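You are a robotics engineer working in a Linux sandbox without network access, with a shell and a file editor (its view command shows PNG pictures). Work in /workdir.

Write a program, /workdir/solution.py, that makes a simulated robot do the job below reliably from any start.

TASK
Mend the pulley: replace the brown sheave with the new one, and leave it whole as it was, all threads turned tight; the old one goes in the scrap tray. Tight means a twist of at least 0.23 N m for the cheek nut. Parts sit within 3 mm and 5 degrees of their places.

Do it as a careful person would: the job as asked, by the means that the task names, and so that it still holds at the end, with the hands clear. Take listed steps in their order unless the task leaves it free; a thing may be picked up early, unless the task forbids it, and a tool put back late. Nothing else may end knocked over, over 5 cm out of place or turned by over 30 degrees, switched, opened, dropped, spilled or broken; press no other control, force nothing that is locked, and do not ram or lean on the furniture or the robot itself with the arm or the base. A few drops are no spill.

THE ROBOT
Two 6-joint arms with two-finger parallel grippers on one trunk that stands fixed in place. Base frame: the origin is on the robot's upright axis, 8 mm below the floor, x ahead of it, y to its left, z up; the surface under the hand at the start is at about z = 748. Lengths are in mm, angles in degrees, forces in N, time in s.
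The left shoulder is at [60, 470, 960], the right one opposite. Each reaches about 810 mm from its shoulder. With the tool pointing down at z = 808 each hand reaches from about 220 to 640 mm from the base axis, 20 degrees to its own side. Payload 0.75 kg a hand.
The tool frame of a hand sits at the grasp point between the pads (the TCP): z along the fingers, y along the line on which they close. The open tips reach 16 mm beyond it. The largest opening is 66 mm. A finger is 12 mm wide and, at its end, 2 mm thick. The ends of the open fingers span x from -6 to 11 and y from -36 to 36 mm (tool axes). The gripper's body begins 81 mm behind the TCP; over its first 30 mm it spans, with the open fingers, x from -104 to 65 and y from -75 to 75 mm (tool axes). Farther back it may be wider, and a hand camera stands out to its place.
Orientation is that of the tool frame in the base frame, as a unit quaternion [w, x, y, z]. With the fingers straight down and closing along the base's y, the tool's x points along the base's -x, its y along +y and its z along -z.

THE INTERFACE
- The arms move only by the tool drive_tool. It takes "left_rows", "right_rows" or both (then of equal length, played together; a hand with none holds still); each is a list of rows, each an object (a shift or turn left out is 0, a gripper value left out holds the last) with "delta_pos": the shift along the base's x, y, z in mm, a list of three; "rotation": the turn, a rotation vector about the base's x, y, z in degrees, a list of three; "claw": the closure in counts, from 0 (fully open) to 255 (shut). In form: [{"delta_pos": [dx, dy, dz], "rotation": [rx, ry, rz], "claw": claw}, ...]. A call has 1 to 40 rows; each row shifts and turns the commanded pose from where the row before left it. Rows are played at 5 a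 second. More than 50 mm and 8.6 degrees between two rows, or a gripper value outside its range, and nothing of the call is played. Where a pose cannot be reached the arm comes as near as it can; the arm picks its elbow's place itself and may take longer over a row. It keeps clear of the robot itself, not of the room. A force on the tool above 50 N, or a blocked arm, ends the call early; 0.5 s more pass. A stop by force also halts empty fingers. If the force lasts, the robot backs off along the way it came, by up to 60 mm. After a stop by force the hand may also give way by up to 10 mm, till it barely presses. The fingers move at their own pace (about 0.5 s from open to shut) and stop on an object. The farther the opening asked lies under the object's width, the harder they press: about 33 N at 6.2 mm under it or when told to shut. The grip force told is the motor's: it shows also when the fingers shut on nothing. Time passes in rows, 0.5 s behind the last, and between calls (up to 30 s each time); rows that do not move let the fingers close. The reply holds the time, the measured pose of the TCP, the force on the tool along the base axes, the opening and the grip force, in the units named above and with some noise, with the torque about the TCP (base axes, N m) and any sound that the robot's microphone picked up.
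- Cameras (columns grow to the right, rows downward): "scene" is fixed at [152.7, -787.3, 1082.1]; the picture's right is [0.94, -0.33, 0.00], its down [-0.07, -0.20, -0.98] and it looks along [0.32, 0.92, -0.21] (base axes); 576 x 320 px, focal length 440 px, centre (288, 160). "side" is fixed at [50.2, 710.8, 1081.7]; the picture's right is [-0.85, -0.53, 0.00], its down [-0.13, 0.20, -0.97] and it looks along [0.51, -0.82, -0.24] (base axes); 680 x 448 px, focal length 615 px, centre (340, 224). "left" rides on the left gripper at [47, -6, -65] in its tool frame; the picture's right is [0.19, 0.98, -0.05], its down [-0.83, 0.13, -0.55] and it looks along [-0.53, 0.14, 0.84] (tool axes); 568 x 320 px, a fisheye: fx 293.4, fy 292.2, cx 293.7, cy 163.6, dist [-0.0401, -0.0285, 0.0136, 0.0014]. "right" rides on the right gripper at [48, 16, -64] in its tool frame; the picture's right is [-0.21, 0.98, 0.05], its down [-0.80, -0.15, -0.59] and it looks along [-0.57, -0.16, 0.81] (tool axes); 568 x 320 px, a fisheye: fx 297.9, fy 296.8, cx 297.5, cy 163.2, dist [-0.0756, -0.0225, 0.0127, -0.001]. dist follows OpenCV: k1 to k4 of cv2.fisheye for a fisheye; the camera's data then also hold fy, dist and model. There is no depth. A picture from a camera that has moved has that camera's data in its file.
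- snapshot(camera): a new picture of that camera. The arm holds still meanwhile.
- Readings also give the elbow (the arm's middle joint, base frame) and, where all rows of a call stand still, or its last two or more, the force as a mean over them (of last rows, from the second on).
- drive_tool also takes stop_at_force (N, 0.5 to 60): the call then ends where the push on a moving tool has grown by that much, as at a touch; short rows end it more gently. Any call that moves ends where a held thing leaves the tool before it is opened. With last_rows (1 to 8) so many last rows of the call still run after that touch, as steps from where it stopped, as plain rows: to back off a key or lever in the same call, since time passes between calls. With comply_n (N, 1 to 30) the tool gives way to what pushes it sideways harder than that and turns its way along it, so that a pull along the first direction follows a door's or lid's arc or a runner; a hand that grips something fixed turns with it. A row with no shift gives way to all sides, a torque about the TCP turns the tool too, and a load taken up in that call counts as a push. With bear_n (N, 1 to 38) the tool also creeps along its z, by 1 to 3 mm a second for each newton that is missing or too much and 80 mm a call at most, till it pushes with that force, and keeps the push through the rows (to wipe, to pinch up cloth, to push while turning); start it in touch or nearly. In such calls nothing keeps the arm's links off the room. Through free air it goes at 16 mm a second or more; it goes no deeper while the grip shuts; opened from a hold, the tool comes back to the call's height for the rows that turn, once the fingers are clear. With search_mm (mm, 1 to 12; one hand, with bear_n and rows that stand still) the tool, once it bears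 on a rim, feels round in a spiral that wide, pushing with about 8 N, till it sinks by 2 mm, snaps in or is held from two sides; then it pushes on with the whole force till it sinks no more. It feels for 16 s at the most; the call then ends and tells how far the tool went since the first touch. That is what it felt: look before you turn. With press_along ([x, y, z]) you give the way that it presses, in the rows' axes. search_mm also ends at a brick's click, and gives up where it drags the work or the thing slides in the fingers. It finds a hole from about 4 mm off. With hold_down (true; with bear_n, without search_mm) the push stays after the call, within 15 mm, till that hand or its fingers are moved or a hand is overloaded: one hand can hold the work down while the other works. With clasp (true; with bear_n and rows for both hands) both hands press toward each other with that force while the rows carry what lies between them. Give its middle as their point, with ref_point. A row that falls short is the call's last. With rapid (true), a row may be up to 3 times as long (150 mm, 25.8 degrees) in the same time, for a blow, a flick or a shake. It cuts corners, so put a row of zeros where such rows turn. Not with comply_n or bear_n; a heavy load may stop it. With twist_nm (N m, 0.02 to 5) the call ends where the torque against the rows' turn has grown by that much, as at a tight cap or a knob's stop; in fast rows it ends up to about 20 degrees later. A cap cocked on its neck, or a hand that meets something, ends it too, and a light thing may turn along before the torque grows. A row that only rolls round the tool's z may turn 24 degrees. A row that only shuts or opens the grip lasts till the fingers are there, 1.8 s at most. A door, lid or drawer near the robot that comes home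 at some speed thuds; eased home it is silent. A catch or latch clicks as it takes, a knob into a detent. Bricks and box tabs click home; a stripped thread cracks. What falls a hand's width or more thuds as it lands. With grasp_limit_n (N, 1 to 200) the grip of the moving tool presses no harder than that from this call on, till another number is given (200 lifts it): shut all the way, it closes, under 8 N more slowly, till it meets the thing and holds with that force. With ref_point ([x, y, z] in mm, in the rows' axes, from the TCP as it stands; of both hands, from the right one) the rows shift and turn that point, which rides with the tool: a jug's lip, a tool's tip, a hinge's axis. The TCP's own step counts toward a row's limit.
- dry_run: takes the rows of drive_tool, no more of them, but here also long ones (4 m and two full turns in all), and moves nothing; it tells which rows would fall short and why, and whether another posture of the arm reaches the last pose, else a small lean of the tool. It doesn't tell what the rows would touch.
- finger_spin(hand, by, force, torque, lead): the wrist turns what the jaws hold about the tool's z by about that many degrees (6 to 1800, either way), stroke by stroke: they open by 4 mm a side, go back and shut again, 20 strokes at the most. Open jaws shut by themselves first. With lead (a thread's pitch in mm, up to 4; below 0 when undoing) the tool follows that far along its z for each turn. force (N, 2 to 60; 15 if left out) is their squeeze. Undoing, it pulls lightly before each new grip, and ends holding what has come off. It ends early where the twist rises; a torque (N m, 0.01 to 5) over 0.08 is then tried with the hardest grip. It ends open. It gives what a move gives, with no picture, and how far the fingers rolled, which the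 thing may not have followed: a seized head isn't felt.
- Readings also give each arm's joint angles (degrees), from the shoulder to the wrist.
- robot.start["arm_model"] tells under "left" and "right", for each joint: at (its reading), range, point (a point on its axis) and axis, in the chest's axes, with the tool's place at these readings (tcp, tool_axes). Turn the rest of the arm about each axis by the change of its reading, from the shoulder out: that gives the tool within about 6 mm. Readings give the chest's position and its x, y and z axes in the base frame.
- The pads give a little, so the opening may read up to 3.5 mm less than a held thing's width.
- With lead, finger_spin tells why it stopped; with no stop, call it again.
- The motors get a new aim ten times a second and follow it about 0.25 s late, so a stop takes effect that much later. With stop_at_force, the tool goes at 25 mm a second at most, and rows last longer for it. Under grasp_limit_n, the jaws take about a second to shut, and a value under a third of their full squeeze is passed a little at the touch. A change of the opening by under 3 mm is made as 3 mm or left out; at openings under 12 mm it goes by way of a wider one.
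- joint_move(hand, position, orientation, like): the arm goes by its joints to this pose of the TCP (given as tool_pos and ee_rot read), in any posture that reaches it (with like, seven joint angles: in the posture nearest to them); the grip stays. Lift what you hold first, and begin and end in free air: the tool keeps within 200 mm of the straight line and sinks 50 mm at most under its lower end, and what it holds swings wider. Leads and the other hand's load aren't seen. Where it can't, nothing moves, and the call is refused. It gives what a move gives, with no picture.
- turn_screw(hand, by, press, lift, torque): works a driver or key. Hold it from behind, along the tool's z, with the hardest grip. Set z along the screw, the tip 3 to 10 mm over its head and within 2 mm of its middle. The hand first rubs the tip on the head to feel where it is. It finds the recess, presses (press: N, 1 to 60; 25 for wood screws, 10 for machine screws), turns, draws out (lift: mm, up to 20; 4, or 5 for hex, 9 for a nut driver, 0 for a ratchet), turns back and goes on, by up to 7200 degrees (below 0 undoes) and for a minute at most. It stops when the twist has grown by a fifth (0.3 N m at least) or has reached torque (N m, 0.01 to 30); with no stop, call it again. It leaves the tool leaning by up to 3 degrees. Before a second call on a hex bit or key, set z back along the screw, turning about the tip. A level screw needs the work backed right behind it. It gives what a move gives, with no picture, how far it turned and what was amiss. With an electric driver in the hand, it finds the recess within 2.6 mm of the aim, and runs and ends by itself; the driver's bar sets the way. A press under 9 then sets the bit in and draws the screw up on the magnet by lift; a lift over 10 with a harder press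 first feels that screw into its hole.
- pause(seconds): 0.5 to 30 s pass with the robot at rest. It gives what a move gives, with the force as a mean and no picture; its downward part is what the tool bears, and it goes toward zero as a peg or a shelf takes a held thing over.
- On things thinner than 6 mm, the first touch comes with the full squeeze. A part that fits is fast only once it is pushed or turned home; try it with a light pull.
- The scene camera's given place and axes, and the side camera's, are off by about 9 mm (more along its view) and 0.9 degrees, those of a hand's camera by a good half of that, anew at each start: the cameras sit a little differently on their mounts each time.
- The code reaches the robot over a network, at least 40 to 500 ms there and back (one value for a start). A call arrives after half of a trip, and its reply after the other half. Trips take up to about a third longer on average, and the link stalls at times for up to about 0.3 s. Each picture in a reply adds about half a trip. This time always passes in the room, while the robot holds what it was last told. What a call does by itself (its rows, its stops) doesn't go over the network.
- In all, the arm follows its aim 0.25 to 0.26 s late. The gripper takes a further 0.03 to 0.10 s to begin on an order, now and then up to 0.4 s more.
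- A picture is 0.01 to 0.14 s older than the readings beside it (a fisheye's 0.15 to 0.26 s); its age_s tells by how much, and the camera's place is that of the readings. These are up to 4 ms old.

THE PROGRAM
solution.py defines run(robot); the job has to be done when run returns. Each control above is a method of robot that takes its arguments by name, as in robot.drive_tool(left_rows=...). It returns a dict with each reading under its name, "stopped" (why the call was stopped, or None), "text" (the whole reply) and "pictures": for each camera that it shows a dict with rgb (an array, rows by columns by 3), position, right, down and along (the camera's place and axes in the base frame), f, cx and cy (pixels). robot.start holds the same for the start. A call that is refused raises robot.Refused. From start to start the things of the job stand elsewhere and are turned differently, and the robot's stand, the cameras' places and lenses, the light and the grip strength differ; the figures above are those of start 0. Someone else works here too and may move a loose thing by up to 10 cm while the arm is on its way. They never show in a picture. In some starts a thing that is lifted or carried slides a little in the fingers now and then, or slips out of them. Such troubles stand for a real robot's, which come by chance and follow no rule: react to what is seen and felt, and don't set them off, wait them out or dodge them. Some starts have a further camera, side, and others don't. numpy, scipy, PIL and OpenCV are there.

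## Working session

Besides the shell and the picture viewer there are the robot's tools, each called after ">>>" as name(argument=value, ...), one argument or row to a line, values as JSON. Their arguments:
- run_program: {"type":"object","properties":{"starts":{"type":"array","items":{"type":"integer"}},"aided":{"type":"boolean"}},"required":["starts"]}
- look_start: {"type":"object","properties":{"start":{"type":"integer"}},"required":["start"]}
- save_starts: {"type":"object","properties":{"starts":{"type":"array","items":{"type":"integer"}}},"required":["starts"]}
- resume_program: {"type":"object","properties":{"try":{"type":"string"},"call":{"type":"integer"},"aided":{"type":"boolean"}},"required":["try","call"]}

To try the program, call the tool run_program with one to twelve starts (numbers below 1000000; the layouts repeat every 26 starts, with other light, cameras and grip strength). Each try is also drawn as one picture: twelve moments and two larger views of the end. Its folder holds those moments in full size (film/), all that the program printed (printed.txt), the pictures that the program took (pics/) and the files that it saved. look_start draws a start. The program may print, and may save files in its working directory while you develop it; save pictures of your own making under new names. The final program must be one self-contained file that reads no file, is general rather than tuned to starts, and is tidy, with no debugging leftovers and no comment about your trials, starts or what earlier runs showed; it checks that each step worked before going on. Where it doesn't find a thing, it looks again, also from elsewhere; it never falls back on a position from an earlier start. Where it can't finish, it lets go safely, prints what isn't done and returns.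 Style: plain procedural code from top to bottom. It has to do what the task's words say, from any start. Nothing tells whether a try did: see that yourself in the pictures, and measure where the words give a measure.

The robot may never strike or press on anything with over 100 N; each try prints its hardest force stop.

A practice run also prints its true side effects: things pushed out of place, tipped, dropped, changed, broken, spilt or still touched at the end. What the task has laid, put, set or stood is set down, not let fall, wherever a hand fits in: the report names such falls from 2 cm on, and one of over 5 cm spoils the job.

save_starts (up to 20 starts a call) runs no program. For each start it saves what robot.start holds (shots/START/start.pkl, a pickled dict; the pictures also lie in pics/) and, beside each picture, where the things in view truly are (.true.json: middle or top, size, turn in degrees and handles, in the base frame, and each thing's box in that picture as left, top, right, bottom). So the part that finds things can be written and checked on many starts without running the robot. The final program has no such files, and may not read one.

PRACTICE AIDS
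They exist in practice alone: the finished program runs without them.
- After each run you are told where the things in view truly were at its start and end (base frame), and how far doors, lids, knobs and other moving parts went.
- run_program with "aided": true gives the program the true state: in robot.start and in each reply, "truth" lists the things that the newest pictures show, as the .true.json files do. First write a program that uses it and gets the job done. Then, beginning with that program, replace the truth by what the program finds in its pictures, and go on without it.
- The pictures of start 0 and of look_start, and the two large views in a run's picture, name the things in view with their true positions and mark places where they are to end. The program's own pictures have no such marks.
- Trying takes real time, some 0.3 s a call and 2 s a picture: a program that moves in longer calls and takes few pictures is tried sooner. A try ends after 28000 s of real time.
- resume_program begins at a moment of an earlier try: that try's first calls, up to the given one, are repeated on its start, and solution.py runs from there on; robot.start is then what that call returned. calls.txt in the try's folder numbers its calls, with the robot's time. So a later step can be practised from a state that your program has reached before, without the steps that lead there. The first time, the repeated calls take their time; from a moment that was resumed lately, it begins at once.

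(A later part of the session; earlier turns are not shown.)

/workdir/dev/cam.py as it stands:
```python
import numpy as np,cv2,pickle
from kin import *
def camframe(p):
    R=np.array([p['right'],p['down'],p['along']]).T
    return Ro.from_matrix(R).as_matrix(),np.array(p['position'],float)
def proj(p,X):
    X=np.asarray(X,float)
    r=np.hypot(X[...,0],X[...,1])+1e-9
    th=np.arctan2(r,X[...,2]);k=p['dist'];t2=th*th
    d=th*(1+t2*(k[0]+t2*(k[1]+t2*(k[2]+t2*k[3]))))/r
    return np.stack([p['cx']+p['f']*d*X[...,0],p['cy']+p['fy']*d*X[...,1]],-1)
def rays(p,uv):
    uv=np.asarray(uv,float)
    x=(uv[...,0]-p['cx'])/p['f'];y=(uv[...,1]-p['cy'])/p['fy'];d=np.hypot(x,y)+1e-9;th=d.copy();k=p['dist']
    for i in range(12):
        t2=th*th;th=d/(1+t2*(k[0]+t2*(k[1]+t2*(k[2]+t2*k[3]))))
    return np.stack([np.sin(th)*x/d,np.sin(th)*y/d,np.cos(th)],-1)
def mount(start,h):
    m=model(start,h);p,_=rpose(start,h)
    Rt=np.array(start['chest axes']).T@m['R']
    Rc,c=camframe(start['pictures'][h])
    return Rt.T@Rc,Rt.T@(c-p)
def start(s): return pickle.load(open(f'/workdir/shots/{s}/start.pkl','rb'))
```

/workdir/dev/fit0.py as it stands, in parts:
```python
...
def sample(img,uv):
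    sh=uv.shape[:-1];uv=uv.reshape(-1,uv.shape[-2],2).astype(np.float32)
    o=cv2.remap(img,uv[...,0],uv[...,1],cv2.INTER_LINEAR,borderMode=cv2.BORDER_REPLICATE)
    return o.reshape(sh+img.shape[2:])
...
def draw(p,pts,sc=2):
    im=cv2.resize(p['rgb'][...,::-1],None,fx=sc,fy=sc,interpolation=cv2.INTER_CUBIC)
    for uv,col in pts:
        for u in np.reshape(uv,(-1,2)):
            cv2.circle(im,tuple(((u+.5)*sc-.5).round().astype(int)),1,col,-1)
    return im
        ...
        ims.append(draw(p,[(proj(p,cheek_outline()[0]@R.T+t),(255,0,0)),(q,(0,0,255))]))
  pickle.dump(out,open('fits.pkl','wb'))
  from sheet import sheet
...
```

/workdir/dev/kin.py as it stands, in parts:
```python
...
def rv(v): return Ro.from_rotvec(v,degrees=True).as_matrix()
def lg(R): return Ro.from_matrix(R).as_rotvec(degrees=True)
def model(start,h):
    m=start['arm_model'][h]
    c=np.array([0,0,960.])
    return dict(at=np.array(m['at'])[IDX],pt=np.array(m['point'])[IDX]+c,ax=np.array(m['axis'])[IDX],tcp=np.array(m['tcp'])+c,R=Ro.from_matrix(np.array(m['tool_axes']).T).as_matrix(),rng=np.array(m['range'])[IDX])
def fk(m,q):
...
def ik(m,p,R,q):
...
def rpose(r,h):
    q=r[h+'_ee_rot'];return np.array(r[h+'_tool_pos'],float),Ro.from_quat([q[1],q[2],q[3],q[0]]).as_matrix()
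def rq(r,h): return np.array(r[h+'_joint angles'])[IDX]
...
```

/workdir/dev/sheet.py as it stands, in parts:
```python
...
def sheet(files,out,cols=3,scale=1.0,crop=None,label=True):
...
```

View /workdir/view/a.png

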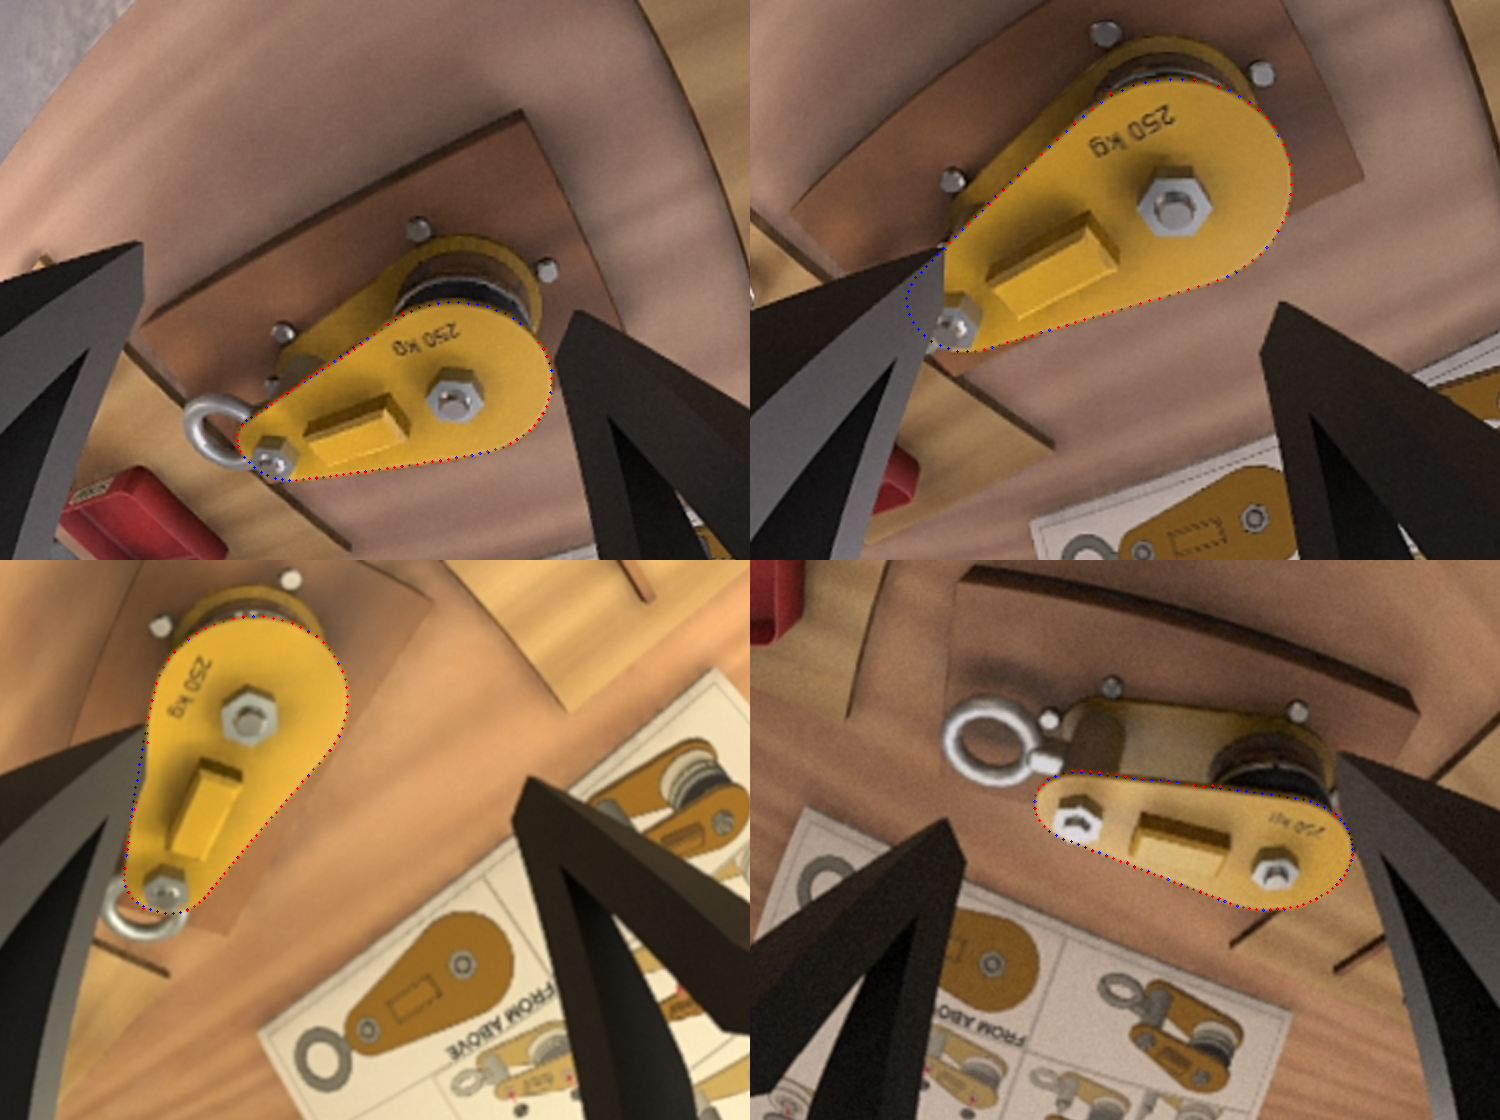

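```bash
cd /workdir/dev && cat > fing0.py <<'E'
from fit0 import *
from scipy.sparse import lil_matrix
# params: xa xb | lower edge x at z=-12,-35 | tip thick | upper outer (x,y) at z=-12 | inner y off at tip, at -35
G0=np.array([-0.5,9.5,-2.5,-4.,1.2,11.5,12.,0,0])
def finger_pts(G,w):
    xa,xb,x1,x2,th,xu,yu,y0,y1=G
    P=[];T=[];O=[]
    for s in(-1,1):
        ym=y0+(y1-y0)*28/51
        segs=[((xa,y0,16),(xb,y0,16),7,(0,0,1)),((xa,y0,16),(x1,ym,-12),12,(-1,0,0)),((x1,ym,-12),(x2,y1,-35),8,(-1,0,0)),((xb,y0+th,16),(xu,yu,-12),14,(1,0,0))]
        for a,b,n,o in segs:
            a=np.array(a,float);b=np.array(b,float);a[1]=s*(w+a[1]);b[1]=s*(w+b[1])
            t=np.linspace(0,1,n+2)[1:-1,None]
            P.append(a*(1-t)+b*t);T.append((b-a)/np.linalg.norm(b-a)+0*t);O.append(np.array(o)+0*t)
    return np.vstack(P),np.vstack(T),np.vstack(O)
def normals(p,R,t,P,T,O):
    uv=proj(p,(P-t)@R);d=proj(p,(P+.1*T-t)@R)-uv;d/=np.linalg.norm(d,axis=1)[:,None]
    n=np.c_[-d[:,1],d[:,0]];n*=np.sign(((proj(p,(P+.1*O-t)@R)-uv)*n).sum(1))[:,None]
    return uv,d,n
def measure(p,R,t,G,w,reach):
    P,T,O=finger_pts(G,w);uv,d,n=normals(p,R,t,P,T,O)
    Y=cv2.GaussianBlur(p['rgb'][...,0].astype(np.float32),(0,0),0.7)
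    s=np.arange(-reach-1,reach+1.01,.125)
    pr=sum(sample(Y,uv[:,None]+k*d[:,None]+n[:,None]*s[None,:,None]) for k in(-1,0,1))/3
    from scipy.ndimage import gaussian_filter1d
    gr=gaussian_filter1d(pr,5,axis=1,order=1)[:,8:-8]*8;s=s[8:-8]
    k=gr.argmax(1);ok=(k>0)&(k<len(s)-1)&(gr.max(1)>5)&(uv[:,1]<314)&(uv[:,1]>4)
    return ok,uv+n*s[k][:,None],n
def coarse(p,R,t,G,w):
    P,T,O=finger_pts(G,w);uv,d,n=normals(p,R,t,P,T,O)
    Y=np.log(cv2.GaussianBlur(p['rgb'][...,0].astype(np.float32),(0,0),1)+10)
    g=np.arange(-10,10.1,1);D=np.stack(np.meshgrid(g,g,g),-1).reshape(-1,1,3)
    u=proj(p,(P-t-D)@R)
    sc=np.clip(sample(Y,u+4*n)-sample(Y,u-4*n),-.5,.5).sum(1)
    return t+D[sc.argmax(),0]
if __name__=='__main__':
    V=[]
    for s in range(26):
        d=start(s)
        for h in('left','right'):
            R,t=mount(d,h);p=d['pictures'][h]
            V.append(dict(p=p,R0=R,t0=t,w=33.,x=np.r_[0,0,0,coarse(p,R,t,G0,33)-t],id=(s,h)))
    G=G0.copy()
    for reach in(10,7,4,3,2):
        for v in V: v['m']=measure(v['p'],rv(v['x'][:3])@v['R0'],v['t0']+v['x'][3:],G,v['w'],reach)
        def res(x,parts=False):
            P=finger_pts(x[:9],33)[0];out=[]
            for i,v in enumerate(V):
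                y=x[9+6*i:15+6*i];ok,q,n=v['m']
                r=((proj(v['p'],(P[ok]-v['t0']-y[3:])@(rv(y[:3])@v['R0']))-q[ok])*n[ok]).sum(1)/.3
                c=max(reach/2,1);r=np.sign(r)*c*np.sqrt(np.log1p((r/c)**2))
                out.append(np.r_[r,y[:3]/.5,y[3:]/3])
            out.append(x[7:9]/.3)
            return out if parts else np.concatenate(out)
        x=np.concatenate([G]+[v['x'] for v in V]);pp=res(x,True);Sp=lil_matrix((sum(map(len,pp)),len(x)));k=0
        for i,a in enumerate(pp):
            Sp[k:k+len(a),:9]=1
            if i<len(V): Sp[k:k+len(a),9+6*i:15+6*i]=1
            k+=len(a)
        from scipy.optimize._numdiff import approx_derivative
        for it in range(8):
            J=approx_derivative(res,x,method='2-point',abs_step=1e-4,sparsity=Sp).toarray();x=x-np.linalg.solve(J.T@J+1e-6*np.eye(len(x)),J.T@res(x))*.7
        G=x[:9]
        for i,v in enumerate(V): v['x']=x[9+6*i:15+6*i]
        print(reach,G.round(2),np.median(abs(res(x)))*.3)
    X=np.array([v['x'] for v in V]);print(X.mean(0).round(2),X.std(0).round(2),abs(X).max(0).round(2))
    print(np.array([v['R0'].T@v['x'][3:] for v in V]).std(0),[int(v['m'][0].sum()) for v in V])
    pickle.dump((G,{v['id']:v['x'] for v in V}),open('fing.pkl','wb'))
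    P=finger_pts(G,33)[0]
    Rr=np.array([np.where(v['m'][0],((proj(v['p'],(P-v['t0']-v['x'][3:])@(rv(v['x'][:3])@v['R0']))-v['m'][1])*v['m'][2]).sum(1),np.nan) for v in V])
    print(np.nanmedian(Rr,0).round(1))
    from sheet import sheet
    sheet([draw(v['p'],[(proj(v['p'],(P-v['t0']-v['x'][3:])@(rv(v['x'][:3])@v['R0'])),(0,255,0))]) for v in V[2:4]],'../view/a.png',1)
E
python3 fing0.py
```

```text
10 [ 2.62 12.83  1.6   1.51 -0.08 17.83 10.06 -1.86 -3.49] 0.4018972912982809
7 [  0.78  10.76  -5.98 -11.14   1.19  14.8   16.58  -0.96   1.86] 0.19615707742855398
4 [  1.02  10.49  -8.17 -15.73   2.08  16.53  12.03  -1.04   3.24] 0.09561075096858551
3 [  1.12  10.64  -8.03 -15.52   1.87  16.71  11.65  -1.04   3.11] 0.0850718519413128
2 [  1.21  10.74  -7.95 -15.45   1.85  16.79  11.68  -1.04   3.12] 0.10239253841372327
[-0.13  0.03 -0.03  0.3  -0.1   1.96] [0.39 0.37 0.49 3.55 3.49 5.57] [ 0.81  0.82  2.63  8.03  9.53 15.6 ]
[3.66076157 2.86001118 5.84751253] [77, 62, 77, 72, 70, 53, 82, 68, 82, 67, 71, 68, 82, 72, 75, 72, 80, 67, 82, 68, 82, 69, 82, 71, 78, 72, 77, 73, 82, 80, 69, 59, 76, 71, 78, 68, 80, 69, 77, 60, 77, 80, 81, 68, 82, 65, 82, 67, 82, 70, 78, 72]
[-0.   0.   0.  -0.  -0.  -0.   0.   0.  -0.   0.  -0.  -0.  -0.   0.  -0.  -0.  -0.  -0.  -0.  -0.  -0.  -0.   0.  -0.   0.  -0.   0.  -0.  -0.  -0.   0.  -0.   0.  -0.   0.   0.   0.  -0.  -0.  -0.  -0.  -0.1 -0.
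 -0.  -0.   0.   0.   0.  -0.   0.  -0.   0.   0.   0.   0.   0.   0.   0.   0.  -0.   0.   0.   0.  -0.  -0.  -0.  -0.   0.   0.   0.  -0.   0.  -0.  -0.   0.   0.  -0.   0.  -0.  -0.  -0.   0.1]
```

View /workdir/view/a.png

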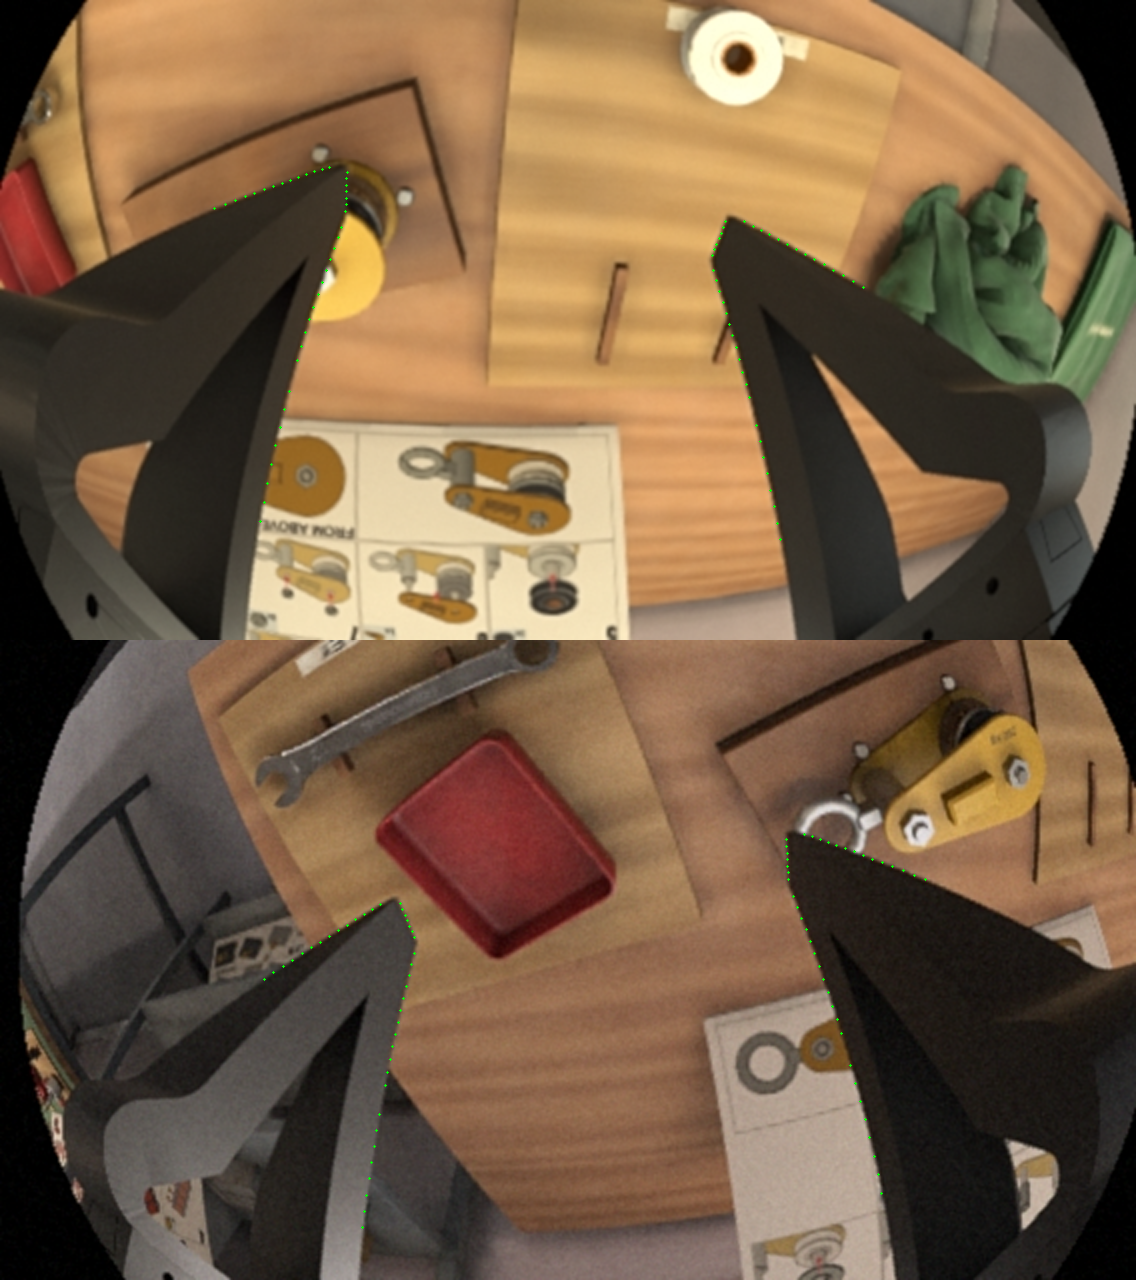

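```bash
cd /workdir/dev && cat > sfm.py <<'E'
from fit0 import *
import sys
F=pickle.load(open('fits.pkl','rb'))
def skew(v):
    v=np.asarray(v);K=np.zeros(v.shape[:-1]+(3,3));K[...,0,1]=-v[...,2];K[...,0,2]=v[...,1];K[...,1,2]=-v[...,0];return K-np.swapaxes(K,-1,-2)
def dproj(p,X):
    return np.stack([(proj(p,X+e*1e-3)-proj(p,X-e*1e-3))/2e-3 for e in np.eye(3)],-1)
OUT={}
for key,V in F.items():
    # poses: camera in object frame
    for v in V:
        Rc,c=camframe(v['p']);v['Rr']=v['Rw'].T@Rc;v['cr']=v['Rw'].T@(c-v['tw'])
    dR=np.median([lg(v['R'].T@v['Rr'].T) for v in V],0)
    mx=np.percentile(np.array([v['p']['rgb'][...,0].astype(int)-v['p']['rgb'][...,2] for v in V[:22]]),90,axis=0)
    mask=cv2.erode((mx>25).astype(np.uint8),np.ones((13,13),np.uint8))
    sift=cv2.SIFT_create(contrastThreshold=0.015)
    for i,v in enumerate(V):
        v['Rc']=rv(dR)@v['Rr'];v['c']=np.array([32,0,0])-v['Rc']@(v['t']+v['R']@[32,0,0])
        g=cv2.cvtColor(v['p']['rgb'],cv2.COLOR_RGB2GRAY)
        k,d=sift.detectAndCompute(g,mask)
        v['uv']=np.array([a.pt for a in k])-.25;v['d']=d;v['ray']=rays(v['p'],v['uv'])
    par={}
    def find(a):
        while par.setdefault(a,a)!=a: a=par[a]
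        return a
    bf=cv2.BFMatcher()
    for i,a in enumerate(V):
        for j,b in enumerate(V[:i]):
            M=[(m.queryIdx,m.trainIdx) for m,n in bf.knnMatch(a['d'],b['d'],2) if m.distance<.7*n.distance]
            for x,y in M:
                ra=a['Rc']@a['ray'][x];rb=b['Rc']@b['ray'][y]
                ds=np.geomspace(100,900,60)[:,None]*ra+a['c']-b['c'];ds/=np.linalg.norm(ds,axis=1)[:,None]
                if (ds@rb).max()>np.cos(np.radians(1.2)): par[find((i,x))]=find((j,y))
    T={}
    for a in list(par): T.setdefault(find(a),[]).append(a)
    X=[];obs=[]
    for t in T.values():
        t=list({i:(i,x) for i,x in t}.values())
        if len(t)<4: continue
        A=np.zeros((3,3));b=np.zeros(3)
        for i,x in t:
            r=V[i]['Rc']@V[i]['ray'][x];Pm=np.eye(3)-np.outer(r,r);A+=Pm;b+=Pm@V[i]['c']
        P=np.linalg.solve(A+1e-4*np.eye(3),b+1e-4*(V[i]['c']+300*r))
        if P[2]>200 or np.linalg.norm(P)>900: continue
        for i,x in t: obs.append((i,len(X),*V[i]['uv'][x]))
        X.append(P)
    X=np.array(X);obs=np.array(obs);n=len(V)
    for it in range(25):
        sc=max(.3,4*.7**it)
        H=np.zeros((6*n+3*len(X),)*2);g=np.zeros(len(H));rr=[];r2=[]
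        for i,v in enumerate(V):
            o=obs[obs[:,0]==i];idx=o[:,1].astype(int);R=v['Rc']
            D=X[idx]-v['c'];Xc=D@R;r=proj(v['p'],Xc)-o[:,2:];Jp=dproj(v['p'],Xc)@R.T
            Jc=np.concatenate([Jp@skew(D)*np.pi/180,-Jp],-1);w=1/(1+(r**2).sum(1)/sc**2)/.3**2;rr+=list(np.linalg.norm(r,axis=1))
            for k in range(len(o)):
                J=np.c_[Jc[k],Jp[k]];ii=np.r_[6*i:6*i+6,6*n+3*idx[k]:6*n+3*idx[k]+3]
                H[np.ix_(ii,ii)]+=w[k]*J.T@J;g[ii]+=w[k]*J.T@r[k]
            if len(v['P'])>60:
                ctr=np.c_[np.clip(v['P'][:,0],0,80),0*v['P'][:,:2]]
                far=((v['P']-ctr)*(v['c']-v['P'])).sum(1)<0
                D=v['P'][far]-v['c'];Xc=D@R;r=((proj(v['p'],Xc)-v['q'][far])*v['n'][far]).sum(1);Jp=dproj(v['p'],Xc)@R.T
                J=np.einsum('ni,nij->nj',v['n'][far],np.concatenate([Jp@skew(D)*np.pi/180,-Jp],-1));w=1/(1+r**2/sc**2)/.3**2;r2+=list(abs(r))
                H[6*i:6*i+6,6*i:6*i+6]+=J.T@(J*w[:,None]);g[6*i:6*i+6]+=J.T@(w*r)
        d=-np.linalg.solve(H+np.diag(np.r_[np.ones(6*n)*.05,np.ones(3*len(X))*1e-3]),g)
        for i,v in enumerate(V): v['Rc']=rv(d[6*i:6*i+3])@v['Rc'];v['c']=v['c']+d[6*i+3:6*i+6]
        X+=d[6*n:].reshape(-1,3)
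    print(key,len(X),len(obs),np.median(rr).round(2),np.median(r2).round(2),flush=True)
    C=np.linalg.inv(H+np.eye(len(H))*1e-5)
    OUT[key]=[dict(Rc=v['Rc'],c=v['c'],r=v['r'],p=v['p'],Rw=v['Rw'],tw=v['tw'],start=v['start'],sd=np.sqrt(np.diag(C)[6*i:6*i+6])) for i,v in enumerate(V)]
pickle.dump(OUT,open('sfm.pkl','wb'))
E
time python3 sfm.py; cat > cal0.py <<'E'
from fing0 import *
O=pickle.load(open('sfm.pkl','rb'));G,FX=pickle.load(open('fing.pkl','rb'))
for (run,h),V in list(O.items())[2:4]:
    s=int(run.split('start')[1]);st=V[0]['start'];R0,t0=mount(st,h);x=FX[(s,h)];Rm=rv(x[:3])@R0;tm=t0+x[3:];m=model(st,h)
    print(run,h,x.round(1))
    for v in V:
        Rc,c=camframe(v['p']);Rr=Rc@R0.T;pr=c-Rr@t0
        Rt=v['Rw']@v['Rc']@Rm.T;pt=v['Rw']@v['c']+v['tw']-Rt@tm
        print(rq(v['r'],h).round(0),'dR',lg(Rt@Rr.T).round(1),'dp',(pt-pr).round(1),v['sd'][:3].max().round(2),v['r'][h+'_wrist_force'][2])
E
python3 cal0.py | sed 's/  */ /g'
```

```text
('005_start0', 'left') 437 2932 0.45 0.06
('005_start0', 'right') 599 4060 0.35 0.1
('005_start1', 'left') 549 3623 0.31 0.07
('005_start1', 'right') 717 4902 0.39 0.12
('005_start17', 'left') 635 4317 0.3 0.07
('005_start17', 'right') 664 4469 0.39 0.1
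005_start1 left [ 0.2 0.1 0.1 0.2 2. -0.3]
[47. 33. 66. 10. 80. -5.] dR [ 0.1 0.7 -1.8] dp [0.2 0.9 6.3] 0.14 -3.2
[51. 35. 64. 1. 77. 1.] dR [ 0.4 0.8 -1.7] dp [-0.3 1.4 5.4] 0.14 -2.7
[49. 40. 52. 6. 85. -2.] dR [ 0.3 0.7 -1.9] dp [0.2 1.2 5.8] 0.14 -5.4
[53. 44. 50. -7. 72. 5.] dR [ 0.9 0.7 -1.6] dp [-0.2 1.7 4.5] 0.14 -3.6
[44. 44. 48. 10. 81. -7.] dR [ 0.2 0.5 -1.9] dp [0.1 1.4 5.9] 0.14 -7.9
[50. 41. 51. -6. 86. 0.] dR [ 0.6 1. -1.7] dp [-0.2 1. 5.2] 0.14 1.0
[ 47. 40. 56. 8. 68. -35.] dR [ 0.4 0.2 -1.7] dp [-0.8 1.3 4.3] 0.15 0.9
[ 51. 40. 48. -0. 72. -58.] dR [ 0.6 0.5 -1.7] dp [-1.6 1.5 4.9] 0.14 -7.1
[ 50. 41. 52. -4. 78. -89.] dR [ 0.3 1. -1.8] dp [-1.4 2.5 4.7] 0.14 4.9
[ 46. 45. 49. 8. 72. -126.] dR [ 0.1 0.9 -2. ] dp [-0.7 3.1 4.3] 0.16 -3.4
[ 51. 46. 47. -8. 71. -146.] dR [ 0.7 1.1 -1.9] dp [-1.3 3.5 3.3] 0.16 5.2
[ 53. 46. 51. -12. 69. -112.] dR [ 0.7 1.2 -1.8] dp [-1.4 3.3 2.9] 0.16 3.9
[ 52. 46. 42. -8. 88. -58.] dR [ 0.5 1. -1.8] dp [-1.7 1.4 4.8] 0.14 0.2
[49. 29. 69. -3. 82. -0.] dR [ 0.5 1. -1.7] dp [-0.3 1.1 6.6] 0.14 3.2
[48. 43. 48. 2. 88. 28.] dR [ 0.5 0.9 -1.9] dp [0.5 1.5 5.7] 0.14 -5.7
[50. 42. 51. -6. 82. 61.] dR [ 0.8 1. -1.7] dp [0.2 1.7 4.7] 0.14 -4.4
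[50. 44. 48. 5. 80. 90.] dR [ 0.6 0.9 -1.9] dp [0.9 2.7 4.5] 0.14 -3.8
[ 53. 45. 49. -4. 70. 124.] dR [ 0.8 1. -1.8] dp [0.1 3.9 4. ] 0.14 3.6
[ 50. 45. 60. -3. 58. 151.] dR [ 0.5 0.8 -1.6] dp [-0. 4.5 3.3] 0.14 -1.7
[ 48. 43. 55. 10. 64. 114.] dR [ 0.6 0.7 -1.9] dp [0.6 3.6 3.9] 0.14 -9.2
[51. 39. 57. -3. 63. 62.] dR [ 1.1 0.6 -1.5] dp [0.5 2.6 4. ] 0.14 2.1
[49. 39. 60. 7. 64. -4.] dR [ 0.5 0.3 -1.7] dp [-0. 1.8 5.1] 0.14 -4.4
[50. 40. 57. -1. 73. 0.] dR [ 0.6 0.7 -1.7] dp [-0.4 1.6 5.1] 0.14 -3.6
[51. 34. 63. -1. 81. 1.] dR [ 0.5 0.9 -1.8] dp [-0.3 1.1 5.8] 0.14 -0.3
[52. 42. 54. -4. 71. 4.] dR [ 0.9 0.7 -1.6] dp [-0.4 1.6 4.5] 0.14 -3.0
005_start1 right [-0.6 0.8 -0.2 0.9 -5.9 3.9]
[54. 28. 74. -6. 70. 6.] dR [ 2.3 -0.8 -3.4] dp [-4.7 4.7 4.9] 0.12 -3.5
[49. 30. 70. -0. 72. -2.] dR [ 1.9 -0.9 -3.6] dp [-3.8 4.5 5.3] 0.12 -4.8
[51. 45. 46. 0. 77. 1.] dR [ 2.1 -0.5 -3.5] dp [-4. 4.1 6.2] 0.12 -5.7
[50. 43. 57. 7. 77. -2.] dR [ 1.4 -0.7 -3.8] dp [-3.3 5.1 5.1] 0.13 -0.5
[49. 40. 59. 9. 66. -6.] dR [ 1.9 -0.1 -3.7] dp [-3.1 3.3 6.9] 0.12 0.8
[52. 42. 53. -8. 73. 4.] dR [ 2.5 -0.7 -3.3] dp [-4.5 4.5 5.8] 0.12 -4.8
[50. 36. 59. -1. 80. 29.] dR [ 1.7 -0.9 -3.5] dp [-3.1 4.4 4.9] 0.12 0.2
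[ 55. 43. 48. -12. 80. 67.] dR [ 2.3 -0.7 -3.2] dp [-3.6 3.6 5.7] 0.13 -6.3
[50. 44. 52. 2. 72. 89.] dR [ 1.7 0.2 -3.5] dp [-2.3 2.8 6.7] 0.12 2.8
[ 52. 44. 51. -7. 66. 124.] dR [ 2.4 0.5 -3.3] dp [-2.9 1.9 7.3] 0.12 -2.2
[ 53. 46. 52. -13. 63. 158.] dR [ 2.9 0.5 -3.1] dp [-4.1 1.6 6.7] 0.13 5.9
[ 51. 44. 57. 3. 58. 119.] dR [ 1.9 0.8 -3.4] dp [-2.2 1.7 7.4] 0.13 -3.3
[48. 44. 54. 4. 67. 56.] dR [ 1.6 -0.1 -3.6] dp [-2.1 3. 6.3] 0.13 -3.4
[52. 44. 50. -4. 79. 2.] dR [ 2.1 -0.8 -3.6] dp [-3.9 4.6 5.3] 0.12 -2.8
[ 50. 34. 62. 5. 79. -32.] dR [ 1.8 -0.6 -3.7] dp [-4.4 3.9 6.2] 0.12 0.6
[ 52. 29. 75. -0. 51. -60.] dR [ 2.8 0.2 -3.2] dp [-5.4 2.7 7.2] 0.13 0.3
[ 49. 45. 43. 8. 81. -93.] dR [ 2.1 0.2 -3.5] dp [-4.6 1.6 7. ] 0.13 -6.9
[ 49. 46. 47. 1. 69. -122.] dR [ 2.6 0.3 -3.2] dp [-5.3 1.9 5.9] 0.13 5.3
[ 47. 48. 48. 9. 68. -157.] dR [ 2.1 0.6 -3.3] dp [-3.5 0.5 6.7] 0.16 0.4
[ 54. 31. 73. -9. 52. -112.] dR [ 3.1 0.5 -2.9] dp [-6. 1.9 6.4] 0.13 -0.2
[ 48. 49. 31. 5. 97. -62.] dR [ 1.9 -0.5 -3.5] dp [-5.1 2.6 6.5] 0.12 -9.3
[48. 47. 52. 4. 76. -4.] dR [ 1.5 -0.8 -3.7] dp [-3. 4.5 5.8] 0.13 -1.9
[49. 41. 58. -2. 72. -1.] dR [ 2. -0.8 -3.5] dp [-3.8 4.8 5.8] 0.12 1.0
[48. 42. 49. 2. 86. -2.] dR [ 1.7 -0.8 -3.6] dp [-3.4 4. 5.2] 0.12 -6.9
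[52. 43. 55. 0. 65. 1.] dR [ 2.3 -0.3 -3.5] dp [-3.9 4.1 6.6] 0.12 5.0
real	0m50.539s
user	0m53.441s
sys	0m2.412s
```

```bash
cd /workdir/dev && cat > cal1.py <<'E'
from fing0 import *
import sys
O=pickle.load(open('sfm.pkl','rb'));G,FX=pickle.load(open('fing.pkl','rb'))
def grav(m,q):
    p,R,J=fk(m,q);com=p-R[:,2]*110
    return np.array([-(J[2,i]*180/np.pi+np.cross(J[3:,i],com-p)[2]) for i in range(6)])/np.array([1,500,300,90,90,1e9])
for (run,h),V in O.items():
    s=int(run.split('start')[1]);st=V[0]['start'];R0,t0=mount(st,h);fx=FX[(s,h)];m=model(st,h)
    for v in V:
        Rc,c=camframe(v['p']);Rr=Rc@R0.T;pr=c-Rr@t0
        v['q']=ik(m,pr,Rr,rq(v['r'],h));v['g']=grav(m,v['q'])
    for sag in(1e-3,1):
      def res(x,raw=False):
        out=[]
        for v in V:
            p,R,J=fk(m,v['q']+x[:6]+v['g']*x[18:24])
            Rc=R@rv(x[6:9])@R0;c=p+R@(t0+x[9:12])
            Rw=rv(x[12:15])@v['Rw'];tw=v['tw']+x[15:18]
            Rs=Rw@v['Rc'];cs=Rw@v['c']+tw
            out.append(np.r_[lg(Rs@Rc.T),cs-c+(Rs-Rc)[:,2]*90])
        out=np.array(out)
        if raw: return out
        return np.r_[(out/[.07,.07,.07,.2,.2,.2]).ravel(),x[:6]/3,x[6:9]/.6,x[9:11]/5,(x[11]-fx[5])/.5,x[12:15]/[.15,.15,.3],x[15:18]/.4,x[18:]/sag]
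      o=least_squares(res,np.zeros(24));x=o.x
      print(run,h,'off',x[:6].round(1),'mnt',x[6:9].round(1),(x[9:12]-fx[3:]+(rv(x[6:9])-rv(fx[:3]))@(np.array([5,0,16])-t0)).round(1),'obj',x[12:18].round(1),'sag',x[19:23].round(1),'rms',res(x,True).std(0).round(2))
E
python3 cal1.py | sed 's/  */ /g'
```

```text
005_start0 left off [-0.8 -0.4 0.3 2.3 -0.5 2.2] mnt [-0.2 -0.1 -0.1] [-1.1 -0.1 -2. ] obj [-0.4 0.2 0.1 1.1 -1. -0.4] sag [ 0. 0. 0. -0.] rms [0.05 0.05 0.06 0.17 0.17 0.3 ]
005_start0 left off [-0.8 -1.1 0.1 2.2 -0.5 2.2] mnt [-0.2 -0.1 -0.1] [-1.1 -0.1 -1.9] obj [-0.3 0.3 0.1 0.5 -0.5 -0.2] sag [ 0.5 0.3 0.1 -0.3] rms [0.05 0.05 0.06 0.18 0.17 0.2 ]
005_start0 right off [-0.3 -0.2 0.5 -0.5 1. -0.7] mnt [-0.1 -0.6 -0.1] [-1. 1.2 -1.4] obj [ 0.5 0.2 -0.2 -1. -1.2 0.1] sag [-0. 0. -0. 0.] rms [0.05 0.05 0.04 0.2 0.21 0.38]
005_start0 right off [-0.3 0.4 -0.1 -0.5 1. -0.7] mnt [-0.1 -0.6 -0.1] [-1. 1.2 -1.2] obj [ 0.5 0.2 -0.2 -0.6 -0.7 -0. ] sag [-0.4 0.4 -0. -0. ] rms [0.06 0.05 0.04 0.2 0.21 0.36]
005_start1 left off [-0.4 -0.2 -0.1 0.9 0.8 -2. ] mnt [-0. 0. 0.1] [-1. -0.4 -2.1] obj [-0.5 -0.2 0.3 0.5 -0.6 -0.6] sag [ 0. 0. 0. -0.] rms [0.08 0.09 0.06 0.21 0.17 0.42]
005_start1 left off [-0.4 -1. -0.4 0.8 0.8 -2. ] mnt [-0. 0. 0.1] [-1.1 -0.4 -2. ] obj [-0.4 -0.2 0.3 -0. -0.1 -0.4] sag [ 0.6 0.4 0.2 -0.3] rms [0.08 0.09 0.06 0.22 0.17 0.33]
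005_start1 right off [ 0.3 -0.3 -0.1 0.4 -1. 2.9] mnt [-0.2 0.6 0.2] [-1.1 0.9 -2.4] obj [-0.4 0.1 0.5 1.6 2. -0.1] sag [ 0. -0. 0. -0.] rms [0.07 0.07 0.05 0.19 0.24 0.45]
005_start1 right off [ 0.3 -0.9 1.1 0.4 -0.9 2.9] mnt [-0.2 0.6 0.2] [-1.1 0.9 -1.9] obj [-0.4 0.2 0.5 1.2 1.5 -0.1] sag [ 0.4 -1. 0.5 0.4] rms [0.06 0.07 0.06 0.16 0.25 0.44]
005_start17 left off [-0.3 -0.4 0.5 0.7 0.1 0.7] mnt [ 0.3 -0.2 0. ] [-1.2 -0.7 -1.9] obj [-0.6 0. 0.4 -0.1 -0. -0.3] sag [-0. -0. 0. -0.] rms [0.09 0.07 0.07 0.24 0.22 0.4 ]
005_start17 left off [-0.3 -0.4 0.8 0.7 0.1 0.7] mnt [ 0.3 -0.2 0. ] [-1.2 -0.7 -2. ] obj [-0.5 0.1 0.4 -0.1 0. -0.3] sag [ 0.1 -0.2 0. 0.1] rms [0.09 0.07 0.07 0.24 0.22 0.4 ]
005_start17 right off [ 0.9 -0.1 0.4 -2. -1.2 -0.9] mnt [-0.2 -0.4 -0.1] [-1.4 0.6 -1.9] obj [ 0.5 0.3 0.4 0.5 0.5 -0.3] sag [ 0. -0. 0. 0.] rms [0.04 0.08 0.03 0.18 0.19 0.33]
005_start17 right off [ 0.9 -0.4 1.2 -2. -1. -0.9] mnt [-0.2 -0.4 -0.1] [-1.4 0.6 -1.4] obj [ 0.4 0.3 0.4 0.2 0.2 -0.2] sag [ 0.3 -0.9 0.2 0.7] rms [0.05 0.08 0.04 0.17 0.17 0.3 ]
```

```bash
cd /workdir
python3 - <<'E'
import sys,pickle; sys.path.insert(0,'dev')
from kin import *
L=pickle.load(open('runs/005_start17/log.pkl','rb'))
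for h in ('right',):
  m=model(L[0][2],h)
  pc,Rc=rpose(L[0][2],h);q0=rq(L[0][2],h)
  for k,(n,kw,r) in enumerate(L[1:]):
    if h+'_rows' not in kw: continue
    for row in kw.get(h+'_rows',[]):
        pc=pc+row.get('delta_pos',0);Rc=rv(row.get('rotation',[0,0,0]))@Rc
    q=rq(r,h);p,R=rpose(r,h)
    pf,Rf,J=fk(m,q)
    qc=ik(m,pc,Rc,q)
    qm=ik(m,p,R,q)
    F=np.array(r.get(h+'_mean force',r[h+'_wrist_force']))
    t=J[:3].T@F*180/np.pi/1000+J[3:].T@np.cross(-R[:,2]*.2,F)
    print('dq',(q-q0).round(0),'e',(qc-qm).round(2),'tau',t[:3].round(1),(J[3:].T@r[h+'_torque'])[3:].round(2),q[2]);q0=q
E
```

```text
dq [ -9. -15.  30.   1. -14. -39.] e [ 0.45 -0.6   0.71 -0.73 -0.98  0.4 ] tau [ 0.4  1.5 -1.9] [0.02 0.43 0.06] 115.8
dq [ 24.  31. -23.  -8. -16.   7.] e [ 0.39  0.81 -0.69 -1.1  -0.74  0.73] tau [-0.1 -1.9  1.5] [0.08 0.36 0.02] 92.5
dq [ -6.   2.  -4.   7.   1. -10.] e [-0.01  0.42 -0.58 -0.58 -0.09  0.38] tau [-0.  -1.5  1.7] [-0.05  0.13  0.01] 88.8
dq [  3.  19. -31.  -0.  18.   3.] e [ 0.12  0.7  -1.69 -0.55  1.04  0.36] tau [-0.2 -1.5  1.6] [ 0.06 -0.4  -0.04] 58.0
dq [ -2.  -9.  22.   8. -14.  -4.] e [ 0.13 -1.39 -0.76 -0.47  0.25  0.45] tau [ 0.3  3.1 -1.5] [-0.12  0.4   0.01] 79.5
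dq [-1.  1. -8.  1.  1. -2.] e [ 0.13  0.42 -1.28 -0.75  0.52  0.52] tau [ 0.1 -1.9  1.7] [-0.04 -0.22  0.01] 71.1
dq [  4.   6.  -6. -16.   8.   8.] e [ 0.26  0.69 -1.35 -0.53  0.62  0.59] tau [-0.1 -1.5  2.1] [ 0.1  -0.41  0.01] 65.0
dq [ -2. -14.  16.   6.  -5.  26.] e [-0.03 -1.43 -0.39 -0.27  0.48  0.41] tau [ 0.3  2.7 -1.7] [-0.04  0.45 -0.06] 81.0
dq [  6.  12. -16. -11.   8.  38.] e [-0.15  0.45 -1.01  0.17  0.41 -0.18] tau [-0.4 -1.4  2. ] [ 0.12 -0.4   0.01] 64.8
dq [-6.  2. -2. 13. -2. 21.] e [-0.42  0.29 -0.52  0.89 -0.28 -0.09] tau [ 0.1 -2.4  0.1] [-0.13  0.34 -0.03] 62.6
dq [  2.   6. -12.  -7.   6.  34.] e [-0.25 -0.11 -0.15  0.98 -0.54 -0.2 ] tau [-0.4 -1.6  1.7] [ 0.09 -0.43 -0.02] 50.8
dq [ 1.  0.  4. -5. -5. 32.] e [-0.26  0.09 -0.1   0.75 -0.82 -0.09] tau [-0.1 -2.3 -1.8] [0.09 0.4  0.01] 55.3
dq [ -3.  -1.   2.  14.  -2. -35.] e [-0.41 -2.08 -0.17  1.13 -0.57 -0.59] tau [0.3 3.5 2. ] [-0.02 -0.45  0.03] 56.8
dq [ -3.  -1.   1.   1.   1. -63.] e [-0.12 -1.53 -0.88  0.12  0.71 -0.42] tau [0.2 3.8 0.3] [-0.08 -0.38  0.  ] 57.6
dq [  5.  -8.  13.  -8.  -4. -54.] e [ 0.25 -1.68 -0.38 -0.67  0.09  0.36] tau [-0.1  3.3 -1.6] [0.07 0.42 0.04] 70.2
dq [ -3. -13.  13.  10.  -3. -35.] e [ 0.31 -1.91  0.66 -0.87 -0.86  0.62] tau [ 0.2  3.2 -1.1] [-0.11 -0.33 -0.02] 82.9
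dq [  2.  14. -16.  -6.  -3. -26.] e [ 0.24  0.01 -0.17 -1.11 -1.19  0.53] tau [-0.2 -2.2  1.3] [-0.06  0.38  0.01] 66.4
dq [ -3.   5. -11.   7.  16. -34.] e [ 0.12 -1.03  1.42 -0.78 -2.04  0.04] tau [ 0.2 -1.9  1.2] [-0.05 -0.26  0.01] 55.8
dq [  0.   5.  -8.  -6.   2. -29.] e [ 0.12 -1.45  2.45 -0.52 -3.15 -0.09] tau [-0.1 -1.5  1.6] [ 0.08 -0.28  0.03] 47.7
dq [ -2.   2.   1.   6.  -2. -33.] e [-0.23 -1.48  2.66  0.45 -3.08 -0.64] tau [ 0.4 -2.2  0. ] [-0.1   0.04  0.  ] 48.7
dq [  7.  -7.  13. -14. -12.  39.] e [ 0.21 -3.32  2.24 -0.63 -2.86  0.72] tau [-0.3  3.3 -1.3] [0.08 0.28 0.02] 61.5
dq [-5. -5. -2. 12. 15. 53.] e [ 0.12 -2.71  1.24 -0.75 -1.1   0.55] tau [ 0.2  4.  -0.7] [-0.08 -0.43 -0.03] 59.4
dq [  0.  -1.  10.  -2. -12.  60.] e [ 0.35 -0.96 -0.03 -0.62 -0.16  0.59] tau [-0.3  0.7 -1.8] [ 0.09  0.45 -0.01] 69.5
dq [  1.  -3.   9.  -5. -10.   2.] e [ 0.35 -1.94  0.17 -0.73 -0.24  0.84] tau [-0.4  3.3 -1.5] [0.09 0.39 0.02] 78.4
dq [-2. -1. -4.  5. 10. -3.] e [ 0.1  -1.92 -0.25 -0.57 -0.12  0.5 ] tau [0.2 3.6 2.3] [-0.09 -0.39  0.01] 74.3
dq [  4.   7. -10.  -2.  -1.   4.] e [ 0.34  0.68 -1.31 -0.94  0.12  0.73] tau [-0.3 -2.2  1.2] [0.09 0.35 0.01] 63.9
```

```bash
cd /workdir && cat > dev/cmdfit.py <<'E'
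import sys,pickle; sys.path.insert(0,'dev')
from kin import *
from scipy.optimize import least_squares
for run,h in [('005_start17','right'),('005_start17','left'),('005_start0','left'),('005_start1','right')]:
  L=pickle.load(open(f'runs/{run}/log.pkl','rb'))
  m=model(L[0][2],h)
  pc,Rc=rpose(L[0][2],h);D=[]
  for k,(n,kw,r) in enumerate(L[1:]):
    if h+'_rows' not in kw: continue
    for row in kw.get(h+'_rows',[]):
        pc=pc+row.get('delta_pos',0);Rc=rv(row.get('rotation',[0,0,0]))@Rc
    q=rq(r,h);p,R=rpose(r,h)
    pf,Rf,J=fk(m,q)
    qm=ik(m,p,R,q)
    F=np.array(r.get(h+'_mean force',r[h+'_wrist_force']))
    t=J[:3].T@F*180/np.pi/1000+J[3:].T@np.cross(-R[:,2]*.2,F)
    D.append((pc,Rc,qm,t,J[3:].T@r[h+'_torque']))
  def res(x,raw=False):
    out=[]
    for pc,Rc,qm,t,tw in D:
        e=-np.r_[t[:3]*x[12:15],tw[3:]*x[15:18]]
        p,R,J=fk(m,qm+x[:6]+e)
        out.append(np.r_[p-pc-x[6:9],lg(R@(Rc@rv(x[9:12])).T)*3])
    if raw: return np.array(out)
    return np.r_[np.ravel(out),x*.05]
  o=least_squares(res,np.zeros(18));print(run,h,o.x.round(2),res(o.x,True).std(0).round(2))
  if run=='005_start17' and h=='right': print(res(o.x,True).round(1).T)
E
python3 dev/cmdfit.py | sed 's/  */ /g'
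```

```text
005_start17 right [ 0.01 -2.07 -0.04 -0. 0.54 -0.27 -2.4 -1.92 12.5 -0.64 -0.8 -0.39 0.24 0.37 0.1 0.05 0.51 4.96] [0.92 0.85 1.34 0.51 0.61 0.52]
[[-0.7 -1.1 -1. -1. 0.4 -1.3 0.5 0.8 -0.9 -0.3 0.3 0.2 0.3 0.7 0.8 0.4 -1.8 -0.7 -0.6 1. 0.8 0. 1.8 1.9 0.2 -0.7]
 [-0. -2.5 1.1 -0.1 -0.5 -0.5 -1.1 0.9 0.1 -0.1 -0.7 -0.6 -0.9 0.7 0.4 -0.2 -0.3 0.6 -0.1 0.4 0.4 1. 0.7 1.6 0.8 -1.1]
 [ 0.2 1.4 1.1 0.5 -1.2 -1.5 2. -1.5 2. -1.4 1.4 -0.9 -0.3 1.6 -1. 1.4 -1.3 -0.9 2.1 -0.8 -2.7 1.5 -0.9 -0.6 0.4 -0.5]
 [ 0.9 -0.2 0.2 0.3 -0.2 -0.3 0. 0.9 0.7 -0.8 0.3 1.2 -0.5 0.7 0. -0.1 -0.3 -0.2 0.1 -0.7 -0.7 0.4 -0.2 -0.2 -0.5 -0.2]
 [-1.2 1.3 -0.8 -0.6 -0.8 0.2 -0.5 -0.3 0.6 0.4 0. -0.3 0.3 0.4 -0. -0.4 0.2 0.3 0.6 0.1 0.5 -1.4 -0.2 -0.2 -0.1 1. ]
 [-0.3 -1. 0.2 -0.2 0.3 0.5 0.2 -0.3 -0.5 0.9 -0.2 0.6 0.4 -1. -0. -0.3 -0.4 -0.1 -0.6 -0.7 0.3 0.6 0. 0.7 0.6 0.5]]
005_start17 left [ 0.23 -2.09 -0.23 -0.09 0.67 -0.2 -3.12 0.47 15.93 0.99 -0.73 0.45 0.48 0.37 0.19 0.85 0.86 2.64] [0.99 0.88 1.31 0.55 0.78 0.54]
005_start0 left [-0.1 -2.04 -0.31 -0.03 0.66 -1.87 -1. 2.29 15.42 0.88 -0.75 1.87 0.35 0.35 0.17 0.36 0.85 2.71] [0.95 1.04 1.68 0.63 0.72 0.49]
005_start1 right [-0.24 -1.9 0.69 0.07 -0.39 -2.06 0.05 -3.47 8.64 -0.76 -0.91 -1.88 0.29 0.38 0.18 0.49 1.1 5.78] [1.22 0.79 1.58 0.61 0.65 0.7 ]
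```

```bash
cd /workdir && cat > dev/cmdfit2.py <<'E'
import sys,pickle; sys.path.insert(0,'dev')
from kin import *
for run,h in [('005_start17','right'),('005_start17','left'),('005_start0','left'),('005_start1','right')]:
  L=pickle.load(open(f'runs/{run}/log.pkl','rb'))
  m=model(L[0][2],h)
  pc,Rc=rpose(L[0][2],h);D=[];qp=rq(L[0][2],h)
  for k,(n,kw,r) in enumerate(L[1:]):
    if h+'_rows' not in kw: continue
    for row in kw.get(h+'_rows',[]):
        pc=pc+row.get('delta_pos',0);Rc=rv(row.get('rotation',[0,0,0]))@Rc
    q=rq(r,h);p,R=rpose(r,h)
    pf,Rf,J=fk(m,q)
    qm=ik(m,p,R,q);qc=ik(m,pc,Rc,q)
    F=np.array(r.get(h+'_mean force',r[h+'_wrist_force']))
    t=J[:3].T@F*180/np.pi/1000+J[3:].T@np.cross(-R[:,2]*.2,F)
    t[3:]=(J[3:].T@r[h+'_torque'])[3:]
    up=np.array([0,0,1.])
    gz=J[3:].T@np.cross(R[:,2],up);gx=J[3:].T@np.cross(R[:,0],up)
    gw=J[2]*180/np.pi/1000-.2*gz
    D.append((qc-qm,t,gw,gz,gx,np.clip(q-qp,-1,1)));qp=q
  D=np.array(D);print(run,h)
  for j in range(6):
    A=np.c_[np.ones(len(D)),D[:,1:5,j]];x=np.linalg.solve(A.T@A+1e-5*np.eye(5),A.T@D[:,0,j])
    print(' ',j,x.round(2),(A@x-D[:,0,j]).std().round(2),D[:,0,j].std().round(2))
E
python3 dev/cmdfit2.py | sed 's/  */ /g'
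```

```text
005_start17 right
 0 [ 0.08 -0.22 0. 0. 0. ] 0.24 0.24
 1 [-0.49 -0.43 0.95 0.1 0.74] 0.45 1.17
 2 [ 4.4 -0.21 12.46 3.38 -1.06] 0.84 1.15
 3 [-0.32 -2.05 -7.79 -1.2 0.74] 0.46 0.64
 4 [-1.14 -0.6 36.03 -0.95 1.17] 0.8 1.12
 5 [ 0.28 -0.35 2.2 -5.69 -0.85] 0.41 0.42
005_start17 left
 0 [ 0.17 -0.65 0. 0. 0. ] 0.31 0.36
 1 [ 1.83 -0.42 5.68 -0.2 0.65] 0.57 1.3
 2 [ -40.54 -0.26 -140.97 0.28 -1.28] 1.21 1.55
 3 [ -0.53 -0.16 104.79 1.07 0.98] 0.84 1.04
 4 [-1.82 -0.75 88.3 -0.63 1.22] 1.25 1.51
 5 [ 0.32 -0.84 -26.79 151.59 -2.2 ] 0.66 0.82
005_start0 left
 0 [ 0.16 -0.37 0. 0. 0. ] 0.32 0.34
 1 [-0.32 -0.34 1.89 -0.63 0.81] 0.68 1.21
 2 [ -33.14 -0.29 -115.88 1.33 -1.2 ] 1.32 1.62
 3 [ -0.45 -1. -48.36 -0.29 0.85] 0.71 0.87
 4 [ -1.42 0.19 -30.33 0.72 1.15] 1.15 1.39
 5 [ 0.37 -4.85 15.75 -67.87 -2.08] 0.56 0.66
005_start1 right
 0 [ 0.17 -0.23 0. 0. 0. ] 0.35 0.36
 1 [-1.81 -0.41 -0.53 -2.13 1.1 ] 0.69 1.32
 2 [ 57.21 -0.18 184.82 6.57 -2.18] 1.32 1.8
 3 [-0.39 0.03 28.93 1.96 1.06] 0.64 0.86
 4 [-1.64 0.12 78.27 -1.11 1.86] 1.14 1.61
 5 [ 0.35 -7.47 5.46 -0.87 -2.15] 0.62 0.75
```

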